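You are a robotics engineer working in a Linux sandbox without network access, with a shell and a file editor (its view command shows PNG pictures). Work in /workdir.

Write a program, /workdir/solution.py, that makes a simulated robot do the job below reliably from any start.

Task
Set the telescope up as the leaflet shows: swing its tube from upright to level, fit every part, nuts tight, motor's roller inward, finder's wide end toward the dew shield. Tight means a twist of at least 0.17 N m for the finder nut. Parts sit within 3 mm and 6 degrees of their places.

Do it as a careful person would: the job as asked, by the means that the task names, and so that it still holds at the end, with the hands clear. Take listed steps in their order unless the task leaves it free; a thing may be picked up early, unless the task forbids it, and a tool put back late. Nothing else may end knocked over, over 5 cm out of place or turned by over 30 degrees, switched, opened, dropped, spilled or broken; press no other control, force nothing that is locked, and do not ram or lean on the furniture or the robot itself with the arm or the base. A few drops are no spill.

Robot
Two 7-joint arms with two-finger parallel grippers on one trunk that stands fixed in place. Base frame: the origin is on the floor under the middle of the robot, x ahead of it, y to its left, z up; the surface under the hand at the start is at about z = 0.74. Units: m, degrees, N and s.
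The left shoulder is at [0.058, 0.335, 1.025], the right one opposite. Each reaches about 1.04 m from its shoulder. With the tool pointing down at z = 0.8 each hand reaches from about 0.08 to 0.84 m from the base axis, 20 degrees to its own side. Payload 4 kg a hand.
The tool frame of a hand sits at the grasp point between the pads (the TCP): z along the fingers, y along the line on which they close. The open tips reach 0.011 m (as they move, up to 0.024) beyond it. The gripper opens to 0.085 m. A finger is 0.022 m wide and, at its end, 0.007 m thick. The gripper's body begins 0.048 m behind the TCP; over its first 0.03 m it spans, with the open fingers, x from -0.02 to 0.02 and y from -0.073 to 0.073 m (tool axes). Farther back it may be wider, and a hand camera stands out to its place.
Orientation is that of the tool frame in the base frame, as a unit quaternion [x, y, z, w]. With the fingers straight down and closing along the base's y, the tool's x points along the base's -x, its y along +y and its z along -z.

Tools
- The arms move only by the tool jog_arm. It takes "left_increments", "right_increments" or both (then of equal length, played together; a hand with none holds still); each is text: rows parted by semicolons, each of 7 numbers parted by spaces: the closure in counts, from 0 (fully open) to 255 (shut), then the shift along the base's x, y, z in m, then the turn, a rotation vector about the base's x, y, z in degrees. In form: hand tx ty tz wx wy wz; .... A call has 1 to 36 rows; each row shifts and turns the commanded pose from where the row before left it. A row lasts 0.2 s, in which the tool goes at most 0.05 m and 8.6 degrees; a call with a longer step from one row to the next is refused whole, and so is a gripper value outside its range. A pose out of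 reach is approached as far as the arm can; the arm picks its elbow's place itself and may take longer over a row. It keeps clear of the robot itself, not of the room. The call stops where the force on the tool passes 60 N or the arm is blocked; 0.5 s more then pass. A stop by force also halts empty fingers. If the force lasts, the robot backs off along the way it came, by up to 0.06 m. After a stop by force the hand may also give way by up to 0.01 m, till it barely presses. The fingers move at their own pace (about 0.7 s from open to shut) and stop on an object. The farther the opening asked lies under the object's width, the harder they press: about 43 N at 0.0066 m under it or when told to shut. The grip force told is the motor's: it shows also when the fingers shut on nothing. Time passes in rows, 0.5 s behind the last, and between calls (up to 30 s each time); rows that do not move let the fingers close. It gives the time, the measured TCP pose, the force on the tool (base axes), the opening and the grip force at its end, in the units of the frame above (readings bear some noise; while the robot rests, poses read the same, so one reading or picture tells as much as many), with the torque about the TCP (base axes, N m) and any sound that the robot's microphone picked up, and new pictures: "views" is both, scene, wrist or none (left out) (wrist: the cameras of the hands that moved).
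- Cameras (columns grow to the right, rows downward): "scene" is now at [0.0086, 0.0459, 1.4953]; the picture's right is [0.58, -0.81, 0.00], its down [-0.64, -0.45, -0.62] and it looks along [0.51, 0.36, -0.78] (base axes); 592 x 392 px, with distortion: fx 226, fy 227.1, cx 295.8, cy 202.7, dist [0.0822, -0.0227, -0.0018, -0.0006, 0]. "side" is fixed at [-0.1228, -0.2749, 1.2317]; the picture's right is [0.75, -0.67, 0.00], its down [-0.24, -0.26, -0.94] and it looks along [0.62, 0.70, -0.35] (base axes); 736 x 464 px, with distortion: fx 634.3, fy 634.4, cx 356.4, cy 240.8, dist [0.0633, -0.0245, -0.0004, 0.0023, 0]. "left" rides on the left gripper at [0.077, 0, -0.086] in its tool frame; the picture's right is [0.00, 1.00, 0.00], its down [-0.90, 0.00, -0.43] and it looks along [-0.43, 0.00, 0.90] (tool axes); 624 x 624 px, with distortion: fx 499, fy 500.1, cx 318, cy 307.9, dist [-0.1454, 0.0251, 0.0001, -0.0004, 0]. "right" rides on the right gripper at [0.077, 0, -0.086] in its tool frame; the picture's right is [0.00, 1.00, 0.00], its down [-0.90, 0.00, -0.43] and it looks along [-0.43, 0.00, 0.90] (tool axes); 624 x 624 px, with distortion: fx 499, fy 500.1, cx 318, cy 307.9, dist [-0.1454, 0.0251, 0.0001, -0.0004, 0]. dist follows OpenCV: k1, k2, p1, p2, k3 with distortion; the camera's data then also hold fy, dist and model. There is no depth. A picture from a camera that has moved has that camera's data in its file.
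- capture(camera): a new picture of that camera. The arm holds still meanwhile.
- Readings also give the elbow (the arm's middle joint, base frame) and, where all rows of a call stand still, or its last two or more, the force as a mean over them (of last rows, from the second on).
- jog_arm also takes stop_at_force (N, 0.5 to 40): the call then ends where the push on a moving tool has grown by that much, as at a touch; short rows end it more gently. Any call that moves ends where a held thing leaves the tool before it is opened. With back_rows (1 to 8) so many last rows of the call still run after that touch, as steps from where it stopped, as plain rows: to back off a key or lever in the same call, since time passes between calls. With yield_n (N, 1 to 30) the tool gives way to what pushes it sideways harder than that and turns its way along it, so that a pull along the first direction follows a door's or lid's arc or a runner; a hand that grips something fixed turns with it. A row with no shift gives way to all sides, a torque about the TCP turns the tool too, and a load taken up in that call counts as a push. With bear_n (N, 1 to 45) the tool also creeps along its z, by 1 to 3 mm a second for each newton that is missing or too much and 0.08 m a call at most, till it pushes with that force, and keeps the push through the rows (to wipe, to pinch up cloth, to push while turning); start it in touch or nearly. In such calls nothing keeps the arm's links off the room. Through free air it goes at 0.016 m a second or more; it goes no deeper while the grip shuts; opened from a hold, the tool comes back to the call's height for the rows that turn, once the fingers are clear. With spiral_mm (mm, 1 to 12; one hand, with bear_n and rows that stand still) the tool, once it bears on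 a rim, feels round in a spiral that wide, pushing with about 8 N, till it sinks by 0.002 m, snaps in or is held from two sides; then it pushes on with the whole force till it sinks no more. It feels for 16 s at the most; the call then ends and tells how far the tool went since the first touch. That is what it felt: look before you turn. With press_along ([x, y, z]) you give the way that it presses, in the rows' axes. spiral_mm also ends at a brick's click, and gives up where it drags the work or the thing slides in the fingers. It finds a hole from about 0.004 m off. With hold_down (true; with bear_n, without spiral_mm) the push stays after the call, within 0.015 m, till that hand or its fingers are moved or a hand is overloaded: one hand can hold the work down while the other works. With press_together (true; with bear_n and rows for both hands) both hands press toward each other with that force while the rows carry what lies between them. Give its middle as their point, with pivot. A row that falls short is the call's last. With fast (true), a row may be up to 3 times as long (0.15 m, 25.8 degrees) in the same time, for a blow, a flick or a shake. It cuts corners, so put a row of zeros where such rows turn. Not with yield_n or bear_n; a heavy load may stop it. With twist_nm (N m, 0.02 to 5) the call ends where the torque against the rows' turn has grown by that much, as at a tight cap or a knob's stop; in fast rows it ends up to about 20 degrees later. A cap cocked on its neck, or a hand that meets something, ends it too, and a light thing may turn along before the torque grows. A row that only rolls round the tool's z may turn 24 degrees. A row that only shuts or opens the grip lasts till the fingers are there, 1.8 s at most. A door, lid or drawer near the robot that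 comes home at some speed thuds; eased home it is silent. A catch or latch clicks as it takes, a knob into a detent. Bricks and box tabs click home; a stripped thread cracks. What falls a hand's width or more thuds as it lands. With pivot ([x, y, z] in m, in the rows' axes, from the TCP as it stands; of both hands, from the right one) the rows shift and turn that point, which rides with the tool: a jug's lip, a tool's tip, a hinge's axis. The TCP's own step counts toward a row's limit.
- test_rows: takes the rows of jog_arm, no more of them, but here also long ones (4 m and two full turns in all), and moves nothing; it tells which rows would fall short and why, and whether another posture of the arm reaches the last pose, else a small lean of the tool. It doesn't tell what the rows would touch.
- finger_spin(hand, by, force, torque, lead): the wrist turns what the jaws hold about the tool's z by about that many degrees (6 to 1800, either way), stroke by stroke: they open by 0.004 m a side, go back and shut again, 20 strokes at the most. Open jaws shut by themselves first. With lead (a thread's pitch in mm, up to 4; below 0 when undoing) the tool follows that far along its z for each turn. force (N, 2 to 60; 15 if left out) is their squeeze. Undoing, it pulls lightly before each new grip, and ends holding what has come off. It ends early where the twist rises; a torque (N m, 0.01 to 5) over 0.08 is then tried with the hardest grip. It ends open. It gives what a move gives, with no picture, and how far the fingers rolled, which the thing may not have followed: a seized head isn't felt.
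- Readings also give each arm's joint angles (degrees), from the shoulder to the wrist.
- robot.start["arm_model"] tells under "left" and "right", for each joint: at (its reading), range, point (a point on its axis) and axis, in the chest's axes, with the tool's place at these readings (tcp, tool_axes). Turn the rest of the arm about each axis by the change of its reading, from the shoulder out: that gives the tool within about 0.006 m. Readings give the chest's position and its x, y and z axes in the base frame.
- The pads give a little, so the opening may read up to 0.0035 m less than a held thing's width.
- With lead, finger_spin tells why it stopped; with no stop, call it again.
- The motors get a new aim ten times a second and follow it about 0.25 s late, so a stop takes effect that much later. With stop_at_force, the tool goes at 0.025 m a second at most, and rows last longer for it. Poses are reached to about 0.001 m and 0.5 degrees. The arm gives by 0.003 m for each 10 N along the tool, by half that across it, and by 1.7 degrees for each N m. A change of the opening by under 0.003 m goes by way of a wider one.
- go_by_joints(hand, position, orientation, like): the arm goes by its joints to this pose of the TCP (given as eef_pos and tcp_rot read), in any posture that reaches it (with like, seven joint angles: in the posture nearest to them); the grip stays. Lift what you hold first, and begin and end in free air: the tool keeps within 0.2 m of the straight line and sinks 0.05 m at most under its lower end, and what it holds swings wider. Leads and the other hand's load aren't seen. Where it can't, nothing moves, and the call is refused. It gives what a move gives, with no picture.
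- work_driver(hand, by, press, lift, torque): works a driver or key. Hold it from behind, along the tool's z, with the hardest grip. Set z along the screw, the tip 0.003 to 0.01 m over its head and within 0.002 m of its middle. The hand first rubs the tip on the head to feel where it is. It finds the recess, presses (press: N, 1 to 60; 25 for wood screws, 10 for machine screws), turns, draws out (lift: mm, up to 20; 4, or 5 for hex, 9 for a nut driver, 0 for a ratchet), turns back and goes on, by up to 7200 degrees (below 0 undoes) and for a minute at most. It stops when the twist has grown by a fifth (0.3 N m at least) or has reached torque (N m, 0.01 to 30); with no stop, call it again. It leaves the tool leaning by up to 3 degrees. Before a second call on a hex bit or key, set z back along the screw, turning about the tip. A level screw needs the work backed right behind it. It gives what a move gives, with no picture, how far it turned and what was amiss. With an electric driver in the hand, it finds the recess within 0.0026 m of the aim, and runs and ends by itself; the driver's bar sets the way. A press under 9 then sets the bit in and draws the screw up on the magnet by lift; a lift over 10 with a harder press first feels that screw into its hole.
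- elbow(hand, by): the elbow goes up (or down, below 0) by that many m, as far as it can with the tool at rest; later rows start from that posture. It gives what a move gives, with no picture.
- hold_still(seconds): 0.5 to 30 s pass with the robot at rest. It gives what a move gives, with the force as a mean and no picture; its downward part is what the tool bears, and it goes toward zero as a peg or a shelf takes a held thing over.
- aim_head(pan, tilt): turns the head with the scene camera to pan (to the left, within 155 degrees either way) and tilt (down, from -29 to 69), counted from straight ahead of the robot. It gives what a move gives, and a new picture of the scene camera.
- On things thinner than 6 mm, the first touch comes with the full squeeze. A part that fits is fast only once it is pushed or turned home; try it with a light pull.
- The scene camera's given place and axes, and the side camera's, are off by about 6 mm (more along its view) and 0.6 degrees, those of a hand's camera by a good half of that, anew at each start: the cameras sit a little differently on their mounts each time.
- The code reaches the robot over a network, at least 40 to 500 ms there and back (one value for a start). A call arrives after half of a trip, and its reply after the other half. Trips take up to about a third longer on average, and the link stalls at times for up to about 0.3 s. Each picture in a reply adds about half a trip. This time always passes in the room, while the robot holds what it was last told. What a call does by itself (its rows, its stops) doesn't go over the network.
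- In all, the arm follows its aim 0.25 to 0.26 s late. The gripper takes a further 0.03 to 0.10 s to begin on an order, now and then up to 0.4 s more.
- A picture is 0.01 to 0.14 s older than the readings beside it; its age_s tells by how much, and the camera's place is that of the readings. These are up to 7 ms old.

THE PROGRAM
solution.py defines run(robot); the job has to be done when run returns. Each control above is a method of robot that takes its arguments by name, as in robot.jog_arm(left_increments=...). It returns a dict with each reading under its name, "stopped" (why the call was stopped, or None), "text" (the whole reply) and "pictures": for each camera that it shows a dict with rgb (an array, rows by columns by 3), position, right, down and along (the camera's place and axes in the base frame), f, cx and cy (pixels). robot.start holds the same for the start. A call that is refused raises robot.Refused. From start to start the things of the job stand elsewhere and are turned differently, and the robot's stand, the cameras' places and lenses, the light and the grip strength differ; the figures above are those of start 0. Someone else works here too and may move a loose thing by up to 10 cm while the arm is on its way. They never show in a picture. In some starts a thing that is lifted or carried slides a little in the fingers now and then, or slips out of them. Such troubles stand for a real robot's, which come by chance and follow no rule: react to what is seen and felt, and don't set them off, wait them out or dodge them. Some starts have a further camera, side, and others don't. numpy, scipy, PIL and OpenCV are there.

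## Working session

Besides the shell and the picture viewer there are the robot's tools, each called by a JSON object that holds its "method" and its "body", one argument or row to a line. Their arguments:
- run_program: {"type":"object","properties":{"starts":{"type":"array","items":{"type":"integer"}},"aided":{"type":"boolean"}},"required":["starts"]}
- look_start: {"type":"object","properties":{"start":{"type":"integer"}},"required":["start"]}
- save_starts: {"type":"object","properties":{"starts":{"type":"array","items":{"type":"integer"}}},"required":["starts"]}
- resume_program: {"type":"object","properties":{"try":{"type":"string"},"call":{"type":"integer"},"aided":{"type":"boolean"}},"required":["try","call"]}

Start 0 reads:
time_s: 0.0
left_eef_pos: [0.4054, 0.5856, 1.0694]
left_tcp_rot: [0.0, 1.0, 0.0, 0.0]
left_wrist_force: [0.1, -0.1, 1.2]
left_torque: [0.01, 0.03, -0.01]
left_width: 0.085
left_gripper_force: 0.1
left_joint angles: [-20.4, 16.7, 22.5, 83.2, -6.4, 81.3, -137.0]
left_elbow: [0.1728, 0.3791, 1.4294]
right_eef_pos: [0.3755, 0.0231, 1.0486]
right_tcp_rot: [0.0, 1.0, 0.0, 0.0]
right_wrist_force: [0.3, 0.1, -0.5]
right_torque: [0.0, 0.02, 0.02]
right_width: 0.0852
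right_gripper_force: 0.1
right_joint angles: [50.5, 22.8, 3.7, 77.1, -1.5, 80.1, 133.2]
right_elbow: [0.1688, -0.2072, 1.4145]
chest position: [-0.0001, -0.0, 1.0247]
chest axes: [[1.0, 0.0, 0.0], [0.0, 1.0, 0.0], [0.0, 0.0, 1.0]]
head pan, tilt: [35.4, 51.5]
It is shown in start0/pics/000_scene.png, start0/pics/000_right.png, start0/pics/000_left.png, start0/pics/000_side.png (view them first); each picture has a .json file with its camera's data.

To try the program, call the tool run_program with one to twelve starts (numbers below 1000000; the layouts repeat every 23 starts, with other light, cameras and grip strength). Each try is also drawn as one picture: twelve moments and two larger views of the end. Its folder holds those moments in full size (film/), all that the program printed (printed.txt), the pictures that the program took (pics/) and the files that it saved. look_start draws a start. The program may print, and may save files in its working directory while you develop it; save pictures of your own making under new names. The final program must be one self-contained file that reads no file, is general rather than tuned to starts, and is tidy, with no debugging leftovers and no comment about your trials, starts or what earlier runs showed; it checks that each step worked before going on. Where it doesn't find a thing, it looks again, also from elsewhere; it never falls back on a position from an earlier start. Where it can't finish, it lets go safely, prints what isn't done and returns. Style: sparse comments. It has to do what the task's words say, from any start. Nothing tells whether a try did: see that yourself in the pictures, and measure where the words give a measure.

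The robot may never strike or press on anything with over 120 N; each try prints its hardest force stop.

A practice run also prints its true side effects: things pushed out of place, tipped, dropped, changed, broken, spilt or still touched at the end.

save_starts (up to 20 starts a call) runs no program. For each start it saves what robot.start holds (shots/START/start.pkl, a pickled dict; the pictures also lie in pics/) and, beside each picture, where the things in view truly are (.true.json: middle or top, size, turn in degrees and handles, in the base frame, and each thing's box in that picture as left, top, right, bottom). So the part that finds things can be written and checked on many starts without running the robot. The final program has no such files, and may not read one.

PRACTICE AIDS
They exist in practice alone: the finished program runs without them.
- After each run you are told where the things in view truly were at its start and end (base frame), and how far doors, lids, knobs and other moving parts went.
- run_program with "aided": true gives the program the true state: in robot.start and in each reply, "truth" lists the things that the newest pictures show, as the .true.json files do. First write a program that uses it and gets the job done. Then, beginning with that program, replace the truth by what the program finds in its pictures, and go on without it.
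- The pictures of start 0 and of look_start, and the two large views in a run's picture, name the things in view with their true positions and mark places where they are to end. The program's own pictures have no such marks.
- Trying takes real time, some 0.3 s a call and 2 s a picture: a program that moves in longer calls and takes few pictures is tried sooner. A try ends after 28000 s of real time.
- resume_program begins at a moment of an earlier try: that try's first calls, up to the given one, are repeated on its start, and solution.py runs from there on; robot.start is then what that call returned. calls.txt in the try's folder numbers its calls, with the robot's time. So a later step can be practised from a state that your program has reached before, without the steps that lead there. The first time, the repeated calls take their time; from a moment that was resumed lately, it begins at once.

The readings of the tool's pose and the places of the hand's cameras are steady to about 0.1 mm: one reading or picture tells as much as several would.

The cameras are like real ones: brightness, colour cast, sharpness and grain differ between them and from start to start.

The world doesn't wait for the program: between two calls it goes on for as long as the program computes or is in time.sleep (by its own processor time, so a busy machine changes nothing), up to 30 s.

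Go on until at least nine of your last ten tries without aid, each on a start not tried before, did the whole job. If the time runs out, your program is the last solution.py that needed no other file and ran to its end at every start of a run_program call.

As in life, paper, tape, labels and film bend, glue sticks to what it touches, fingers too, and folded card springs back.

```bash
cd /workdir; ls -laR . | head -100; cat start0/pics/*.json; nproc; free -g; python3 -c "import cv2, scipy, numpy; print(cv2.__version__, scipy.__version__, numpy.__version__)"; pip list 2>/dev/null
```

```text
.:
total 16
drwxr-xr-x  4 agent agent 4096 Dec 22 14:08 .
drwxr-xr-x 22 root  root  4096 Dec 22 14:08 ..
drwxr-xr-x  2 agent agent 4096 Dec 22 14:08 pics
drwxr-xr-x  3 agent agent 4096 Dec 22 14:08 start0

./pics:
total 8
drwxr-xr-x 2 agent agent 4096 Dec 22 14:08 .
drwxr-xr-x 4 agent agent 4096 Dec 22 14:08 ..

./start0:
total 12
drwxr-xr-x 3 agent agent 4096 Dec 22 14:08 .
drwxr-xr-x 4 agent agent 4096 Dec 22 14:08 ..
drwxr-xr-x 2 agent agent 4096 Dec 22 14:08 pics

./start0/pics:
total 1656
drwxr-xr-x 2 agent agent   4096 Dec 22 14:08 .
drwxr-xr-x 3 agent agent   4096 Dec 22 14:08 ..
-rw-r--r-- 1 agent agent    276 Jan  1  1970 000_left.json
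-rw-r--r-- 1 agent agent 462619 Jan  1  1970 000_left.png
-rw-r--r-- 1 agent agent    276 Jan  1  1970 000_right.json
-rw-r--r-- 1 agent agent 435972 Jan  1  1970 000_right.png
-rw-r--r-- 1 agent agent    277 Jan  1  1970 000_scene.json
-rw-r--r-- 1 agent agent 326862 Jan  1  1970 000_scene.png
-rw-r--r-- 1 agent agent    278 Jan  1  1970 000_side.json
-rw-r--r-- 1 agent agent 439219 Jan  1  1970 000_side.png
{"position": [0.3284, 0.5858, 1.1559], "right": [0.0005, 1.0, -0.0004], "down": [0.9022, -0.0003, 0.4313], "along": [0.4313, -0.0006, -0.9022], "f": 499.0, "cx": 318.0, "cy": 307.9, "fy": 500.1, "dist": [-0.1454, 0.0251, 0.0001, -0.0004, 0], "model": "radial", "age_s": 0.037}{"position": [0.2981, 0.0238, 1.1345], "right": [0.0003, 1.0, -0.0003], "down": [0.9022, -0.0001, 0.4313], "along": [0.4313, -0.0004, -0.9022], "f": 499.0, "cx": 318.0, "cy": 307.9, "fy": 500.1, "dist": [-0.1454, 0.0251, 0.0001, -0.0004, 0], "model": "radial", "age_s": 0.042}{"position": [0.0086, 0.0459, 1.4953], "right": [0.5794, -0.815, 0.0], "down": [-0.6376, -0.4533, -0.6229], "along": [0.5077, 0.3609, -0.7823], "f": 226.0, "cx": 295.8, "cy": 202.7, "fy": 227.1, "dist": [0.0822, -0.0227, -0.0018, -0.0006, 0], "model": "radial", "age_s": 0.039}{"position": [-0.1228, -0.2749, 1.2317], "right": [0.7464, -0.6655, 0.0], "down": [-0.2358, -0.2645, -0.9351], "along": [0.6223, 0.698, -0.3544], "f": 634.3, "cx": 356.4, "cy": 240.8, "fy": 634.4, "dist": [0.0633, -0.0245, -0.0004, 0.0023, 0], "model": "radial", "age_s": 0.052}2
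               total        used        free      shared  buff/cache   available
Mem:               3           0           3           0           0           3
Swap:              0           0           0
4.12.0 1.16.1 2.3.5
```

View /workdir/start0/pics/000_scene.png

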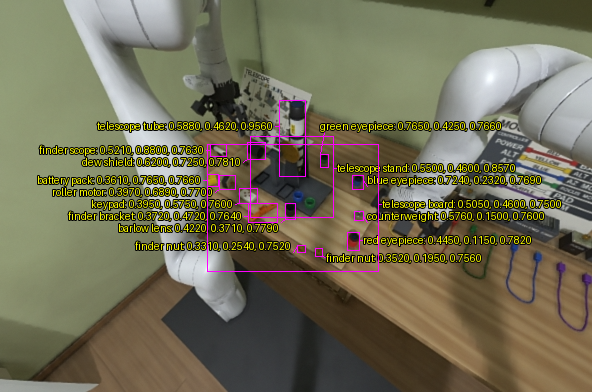

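View /workdir/start0/pics/000_right.png

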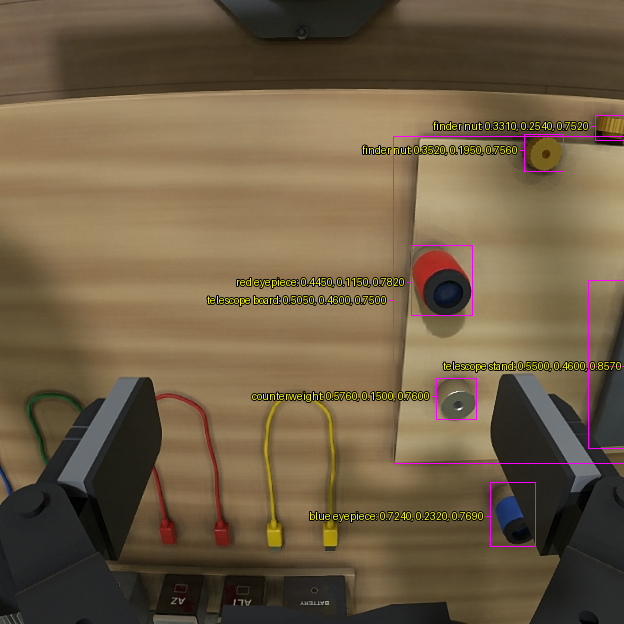

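View /workdir/start0/pics/000_left.png

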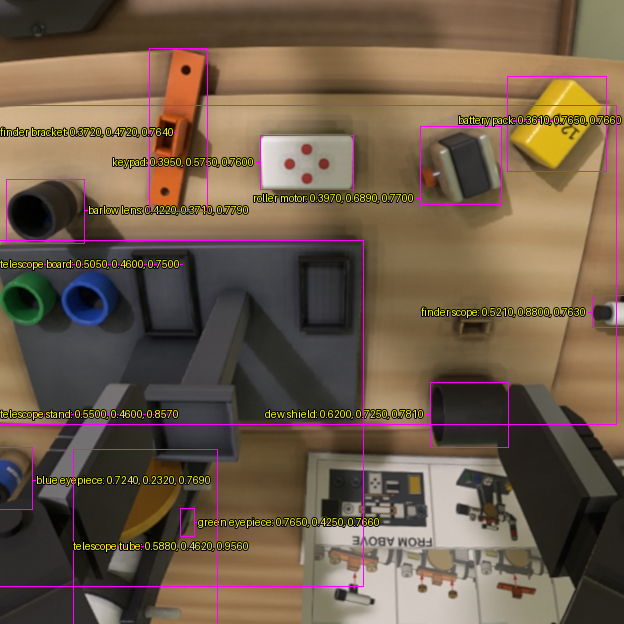

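View /workdir/start0/pics/000_side.png

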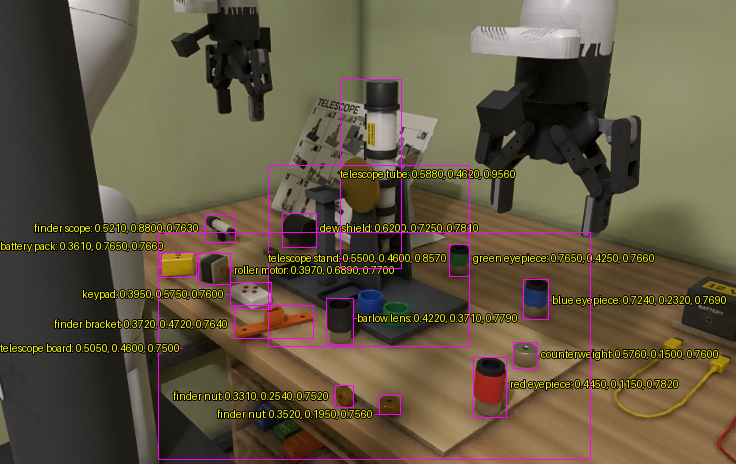

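{"method": "save_starts", "body": {
  "starts": [0,1,2,3,4,5,6,7,8,9,10,11]
}}

```text
shots/0: start.pkl, pics/000_scene.true.json, pics/000_right.true.json, pics/000_left.true.json, pics/000_side.true.json
shots/1: start.pkl, pics/000_scene.true.json, pics/000_right.true.json, pics/000_left.true.json, pics/000_side.true.json
shots/2: start.pkl, pics/000_scene.true.json, pics/000_right.true.json, pics/000_left.true.json, pics/000_side.true.json
shots/3: start.pkl, pics/000_scene.true.json, pics/000_right.true.json, pics/000_left.true.json, pics/000_side.true.json
shots/4: start.pkl, pics/000_scene.true.json, pics/000_right.true.json, pics/000_left.true.json, pics/000_side.true.json
shots/5: start.pkl, pics/000_scene.true.json, pics/000_right.true.json, pics/000_left.true.json, pics/000_side.true.json
shots/6: start.pkl, pics/000_scene.true.json, pics/000_right.true.json, pics/000_left.true.json, pics/000_side.true.json
shots/7: start.pkl, pics/000_scene.true.json, pics/000_right.true.json, pics/000_left.true.json, pics/000_side.true.json
shots/8: start.pkl, pics/000_scene.true.json, pics/000_right.true.json, pics/000_left.true.json, pics/000_side.true.json
shots/9: start.pkl, pics/000_scene.true.json, pics/000_right.true.json, pics/000_left.true.json, pics/000_side.true.json
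shots/10: start.pkl, pics/000_scene.true.json, pics/000_right.true.json, pics/000_left.true.json, pics/000_side.true.json
shots/11: start.pkl, pics/000_scene.true.json, pics/000_right.true.json, pics/000_left.true.json, pics/000_side.true.json
```

{"method": "look_start", "body": {
  "start": 1
}}

```text
time_s: 0.0
left_eef_pos: [0.4164, 0.4686, 1.0874]
left_tcp_rot: [0.0, 1.0, 0.0, 0.0]
left_wrist_force: [0.1, 0.4, -0.6]
left_torque: [0.0, 0.0, 0.02]
left_width: 0.0854
left_gripper_force: 0.0
left_joint angles: [3.9, 10.0, 31.0, 88.9, -5.2, 82.4, -152.6]
left_elbow: [0.1361, 0.3312, 1.4391]
right_eef_pos: [0.4505, 0.0913, 1.0505]
right_tcp_rot: [0.0, 1.0, 0.0, 0.0]
right_wrist_force: [0.0, -0.6, -0.2]
right_torque: [0.01, 0.01, 0.01]
right_width: 0.0853
right_gripper_force: 0.2
right_joint angles: [47.5, 38.1, 1.2, 51.1, -0.8, 90.8, 133.4]
right_elbow: [0.2423, -0.1429, 1.3558]
chest position: [-0.0001, -0.0, 1.0249]
chest axes: [[1.0, 0.0004, 0.0], [-0.0004, 1.0, 0.0], [0.0, 0.0, 1.0]]
head pan, tilt: [32.0, 52.9]
pictures: runs/002_start1/pics/000_scene.png, runs/002_start1/pics/000_right.png, runs/002_start1/pics/000_left.png, runs/002_start1/pics/000_side.png
```

```bash
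cd /workdir; ls shots/0/pics; cat shots/0/pics/000_scene.true.json; echo; python3 -c "
import pickle
s=pickle.load(open('shots/0/start.pkl','rb'))
for k,v in s.items():
    if k=='pictures':
        for c,p in v.items():
            print(c,{a:(b if a!='rgb' else b.shape) for a,b in p.items()})
    else: print(k,':',v)
"
```

```text
000_left.json
000_left.png
000_left.true.json
000_right.json
000_right.png
000_right.true.json
000_scene.json
000_scene.png
000_scene.true.json
000_side.json
000_side.png
000_side.true.json
{"time_s": 0.0, "things": [{"name": "roller motor", "centre": [0.397, 0.689, 0.77], "size": [0.042, 0.052, 0.042], "yaw": -158.0, "tilt": 0, "foot_top_z": [0.749, 0.791], "box": [219, 175, 235, 189]}, {"name": "battery pack", "centre": [0.361, 0.765, 0.766], "size": [0.034, 0.058, 0.034], "yaw": -123.0, "tilt": 0, "foot_top_z": [0.749, 0.783], "box": [207, 174, 218, 186]}, {"name": "keypad", "centre": [0.395, 0.575, 0.76], "size": [0.04, 0.07, 0.022], "yaw": 0.0, "tilt": 0, "foot_top_z": [0.749, 0.771], "box": [239, 188, 257, 203]}, {"name": "blue eyepiece", "centre": [0.724, 0.232, 0.769], "size": [0.037, 0.037, 0.058], "yaw": -163.0, "tilt": 0, "foot_top_z": [0.74, 0.798], "box": [352, 175, 363, 189]}, {"name": "green eyepiece", "centre": [0.765, 0.425, 0.766], "size": [0.037, 0.037, 0.052], "yaw": 141.0, "tilt": 0, "foot_top_z": [0.74, 0.792], "box": [320, 154, 328, 167]}, {"name": "red eyepiece", "centre": [0.445, 0.115, 0.782], "size": [0.037, 0.037, 0.066], "yaw": 139.0, "tilt": 0, "foot_top_z": [0.749, 0.815], "box": [347, 232, 359, 250]}, {"name": "barlow lens", "centre": [0.422, 0.371, 0.779], "size": [0.04, 0.04, 0.06], "yaw": -166.0, "tilt": 0, "foot_top_z": [0.749, 0.809], "box": [285, 203, 295, 219]}, {"name": "counterweight", "centre": [0.576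, 0.15, 0.76], "size": [0.032, 0.032, 0.022], "yaw": 7.0, "tilt": 0, "foot_top_z": [0.749, 0.771], "box": [354, 211, 363, 220]}, {"name": "dew shield", "centre": [0.62, 0.725, 0.781], "size": [0.059, 0.059, 0.06], "yaw": -4.0, "tilt": 90, "foot_top_z": [0.752, 0.811], "box": [247, 142, 265, 159]}, {"name": "finder bracket", "centre": [0.372, 0.472, 0.764], "size": [0.122, 0.024, 0.03], "yaw": 164.0, "tilt": 0, "foot_top_z": [0.749, 0.779], "box": [248, 203, 277, 222]}, {"name": "finder scope", "centre": [0.521, 0.88, 0.763], "size": [0.096, 0.027, 0.046], "yaw": 88.0, "tilt": 0, "foot_top_z": [0.74, 0.786], "box": [210, 144, 226, 156]}, {"name": "finder nut", "centre": [0.331, 0.254, 0.752], "size": [0.025, 0.025, 0.015], "yaw": -93.0, "tilt": 90, "foot_top_z": [0.737, 0.767], "box": [297, 245, 305, 252]}, {"name": "finder nut", "centre": [0.352, 0.195, 0.756], "size": [0.025, 0.025, 0.015], "yaw": 0.0, "tilt": 0, "foot_top_z": [0.749, 0.764], "box": [315, 248, 322, 256]}, {"name": "telescope tube", "centre": [0.588, 0.462, 0.956], "handles": [[0.59, 0.46, 1.024]], "moves": "turns", "axis": [1.0, 0.0, 0.0], "pivot": [0.59, 0.46, 0.949], "now": -0.0, "shut_open": [0.0, 90.0], "box": [279, 100, 305, 176]}, {"name": "telescope stand", "centre": [0.55, 0.46, 0.857], "size": [0.32, 0.18, 0.216], "yaw": -90.0, "tilt": 0, "foot_top_z": [0.749, 0.965], "box": [250, 136, 333, 217]}, {"name": "telescope board", "centre": [0.505, 0.46, 0.75], "size": [0.72, 0.32, 0.021], "yaw": -90.0, "tilt": 0, "foot_top_z": [0.74, 0.761], "box": [207, 144, 378, 271]}]}
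stopped : None
text : time_s: 0.0
left_eef_pos: [0.4054, 0.5856, 1.0694]
left_tcp_rot: [0.0, 1.0, 0.0, 0.0]
left_wrist_force: [0.1, -0.1, 1.2]
left_torque: [0.01, 0.03, -0.01]
left_width: 0.085
left_gripper_force: 0.1
left_joint angles: [-20.4, 16.7, 22.5, 83.2, -6.4, 81.3, -137.0]
left_elbow: [0.1728, 0.3791, 1.4294]
right_eef_pos: [0.3755, 0.0231, 1.0486]
right_tcp_rot: [0.0, 1.0, 0.0, 0.0]
right_wrist_force: [0.3, 0.1, -0.5]
right_torque: [0.0, 0.02, 0.02]
right_width: 0.0852
right_gripper_force: 0.1
right_joint angles: [50.5, 22.8, 3.7, 77.1, -1.5, 80.1, 133.2]
right_elbow: [0.1688, -0.2072, 1.4145]
chest position: [-0.0001, -0.0, 1.0247]
chest axes: [[1.0, 0.0, 0.0], [0.0, 1.0, 0.0], [0.0, 0.0, 1.0]]
head pan, tilt: [35.4, 51.5]
time_s : 0.0
left_eef_pos : [0.4054, 0.5856, 1.0694]
left_tcp_rot : [0.0, 1.0, 0.0, 0.0]
left_wrist_force : [0.1, -0.1, 1.2]
left_torque : [0.01, 0.03, -0.01]
left_width : 0.085
left_gripper_force : 0.1
left_joint angles : [-20.4, 16.7, 22.5, 83.2, -6.4, 81.3, -137.0]
left_elbow : [0.1728, 0.3791, 1.4294]
right_eef_pos : [0.3755, 0.0231, 1.0486]
right_tcp_rot : [0.0, 1.0, 0.0, 0.0]
right_wrist_force : [0.3, 0.1, -0.5]
right_torque : [0.0, 0.02, 0.02]
right_width : 0.0852
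right_gripper_force : 0.1
right_joint angles : [50.5, 22.8, 3.7, 77.1, -1.5, 80.1, 133.2]
right_elbow : [0.1688, -0.2072, 1.4145]
chest position : [-0.0001, -0.0, 1.0247]
chest axes : [[1.0, 0.0, 0.0], [0.0, 1.0, 0.0], [0.0, 0.0, 1.0]]
head pan, tilt : [35.4, 51.5]
scene {'position': array([0.0086, 0.0459, 1.4953]), 'right': array([ 0.5794, -0.815 ,  0.    ]), 'down': array([-0.6376, -0.4533, -0.6229]), 'along': array([ 0.5077,  0.3609, -0.7823]), 'f': 226.0, 'cx': 295.8, 'cy': 202.7, 'fy': 227.1, 'dist': array([ 0.0822, -0.0227, -0.0018, -0.0006,  0.    ]), 'model': 'radial', 'age_s': 0.039, 'rgb': (392, 592, 3)}
right {'position': array([0.2981, 0.0238, 1.1345]), 'right': array([ 3.e-04,  1.e+00, -3.e-04]), 'down': array([ 9.022e-01, -1.000e-04,  4.313e-01]), 'along': array([ 4.313e-01, -4.000e-04, -9.022e-01]), 'f': 499.0, 'cx': 318.0, 'cy': 307.9, 'fy': 500.1, 'dist': array([-1.454e-01,  2.510e-02,  1.000e-04, -4.000e-04,  0.000e+00]), 'model': 'radial', 'age_s': 0.042, 'rgb': (624, 624, 3)}
left {'position': array([0.3284, 0.5858, 1.1559]), 'right': array([ 5.e-04,  1.e+00, -4.e-04]), 'down': array([ 9.022e-01, -3.000e-04,  4.313e-01]), 'along': array([ 4.313e-01, -6.000e-04, -9.022e-01]), 'f': 499.0, 'cx': 318.0, 'cy': 307.9, 'fy': 500.1, 'dist': array([-1.454e-01,  2.510e-02,  1.000e-04, -4.000e-04,  0.000e+00]), 'model': 'radial', 'age_s': 0.037, 'rgb': (624, 624, 3)}
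side {'position': array([-0.1228, -0.2749,  1.2317]), 'right': array([ 0.7464, -0.6655,  0.    ]), 'down': array([-0.2358, -0.2645, -0.9351]), 'along': array([ 0.6223,  0.698 , -0.3544]), 'f': 634.3, 'cx': 356.4, 'cy': 240.8, 'fy': 634.4, 'dist': array([ 0.0633, -0.0245, -0.0004,  0.0023,  0.    ]), 'model': 'radial', 'age_s': 0.052, 'rgb': (464, 736, 3)}
arm_model : {'left': {'at': [-20.41, 16.74, 22.51, 83.18, -6.4, 81.35, -136.98], 'range': [[-175.0, 175.0], [-126.0, 126.0], [-175.0, 175.0], [2.0, 145.0], [-175.0, 175.0], [-117.0, 117.0], [-175.0, 175.0]], 'point': [[0.06, 0.33, -0.1284], [0.0581, 0.335, 0.0], [0.1127, 0.3621, 0.2015], [0.1737, 0.3786, 0.4022], [0.3286, 0.5145, 0.3702], [0.4053, 0.5858, 0.3542], [0.4054, 0.5857, 0.1868]], 'axis': [[0.0, 0.0, -1.0], [-0.3488, 0.9372, 0.0], [0.2699, 0.1005, 0.9576], [-0.6658, 0.738, 0.1103], [0.7228, 0.6745, -0.1504], [-0.6823, 0.7311, 0.0], [0.0, 0.0, -1.0]], 'slides': [False, False, False, False, False, False, False], 'tcp': [0.4054, 0.5857, 0.0447], 'tool_axes': [[-1.0, 0.0, 0.0], [0.0, 1.0, 0.0], [0.0, 0.0, -1.0]]}, 'right': {'at': [50.48, 22.85, 3.74, 77.14, -1.48, 80.06, 133.22], 'range': [[-175.0, 175.0], [-126.0, 126.0], [-175.0, 175.0], [2.0, 145.0], [-175.0, 175.0], [-117.0, 117.0], [-175.0, 175.0]], 'point': [[0.06, -0.33, -0.1284], [0.0641, -0.3334, 0.0], [0.121, -0.2745, 0.1939], [0.1683, -0.2071, 0.3876], [0.3043, -0.0532, 0.3515], [0.3756, 0.023, 0.3332], [0.3755, 0.0231, 0.1657]], 'axis': [[0.0, 0.0, 1.0], [-0.7714, 0.6363, 0.0], [-0.247, -0.2995, -0.9216], [-0.7315, 0.6813, -0.0253], [-0.6745, -0.7178, 0.1726], [-0.7287, 0.6848, 0.0], [0.0, 0.0, 1.0]], 'slides': [False, False, False, False, False, False, False], 'tcp': [0.3755, 0.0231, 0.0237], 'tool_axes': [[-1.0, -0.0001, 0.0], [-0.0001, 1.0, 0.0], [0.0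, 0.0, -1.0]]}}
```

View /workdir/runs/002_start1/pics/000_side.png

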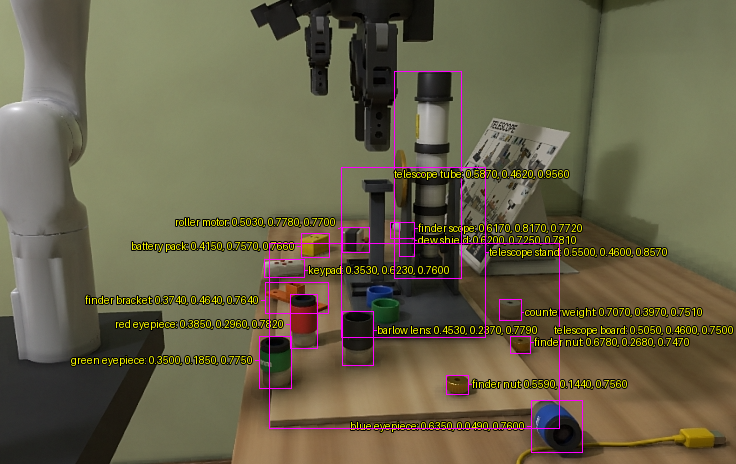

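{"method": "save_starts", "body": {
  "starts": [12,13,14,15,16,17,18,19,20,21,22]
}}

```text
shots/12: start.pkl, pics/000_scene.true.json, pics/000_right.true.json, pics/000_left.true.json, pics/000_side.true.json
shots/13: start.pkl, pics/000_scene.true.json, pics/000_right.true.json, pics/000_left.true.json, pics/000_side.true.json
shots/14: start.pkl, pics/000_scene.true.json, pics/000_right.true.json, pics/000_left.true.json, pics/000_side.true.json
shots/15: start.pkl, pics/000_scene.true.json, pics/000_right.true.json, pics/000_left.true.json, pics/000_side.true.json
shots/16: start.pkl, pics/000_scene.true.json, pics/000_right.true.json, pics/000_left.true.json, pics/000_side.true.json
shots/17: start.pkl, pics/000_scene.true.json, pics/000_right.true.json, pics/000_left.true.json, pics/000_side.true.json
shots/18: start.pkl, pics/000_scene.true.json, pics/000_right.true.json, pics/000_left.true.json, pics/000_side.true.json
shots/19: start.pkl, pics/000_scene.true.json, pics/000_right.true.json, pics/000_left.true.json, pics/000_side.true.json
shots/20: start.pkl, pics/000_scene.true.json, pics/000_right.true.json, pics/000_left.true.json, pics/000_side.true.json
shots/21: start.pkl, pics/000_scene.true.json, pics/000_right.true.json, pics/000_left.true.json, pics/000_side.true.json
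shots/22: start.pkl, pics/000_scene.true.json, pics/000_right.true.json, pics/000_left.true.json, pics/000_side.true.json
```

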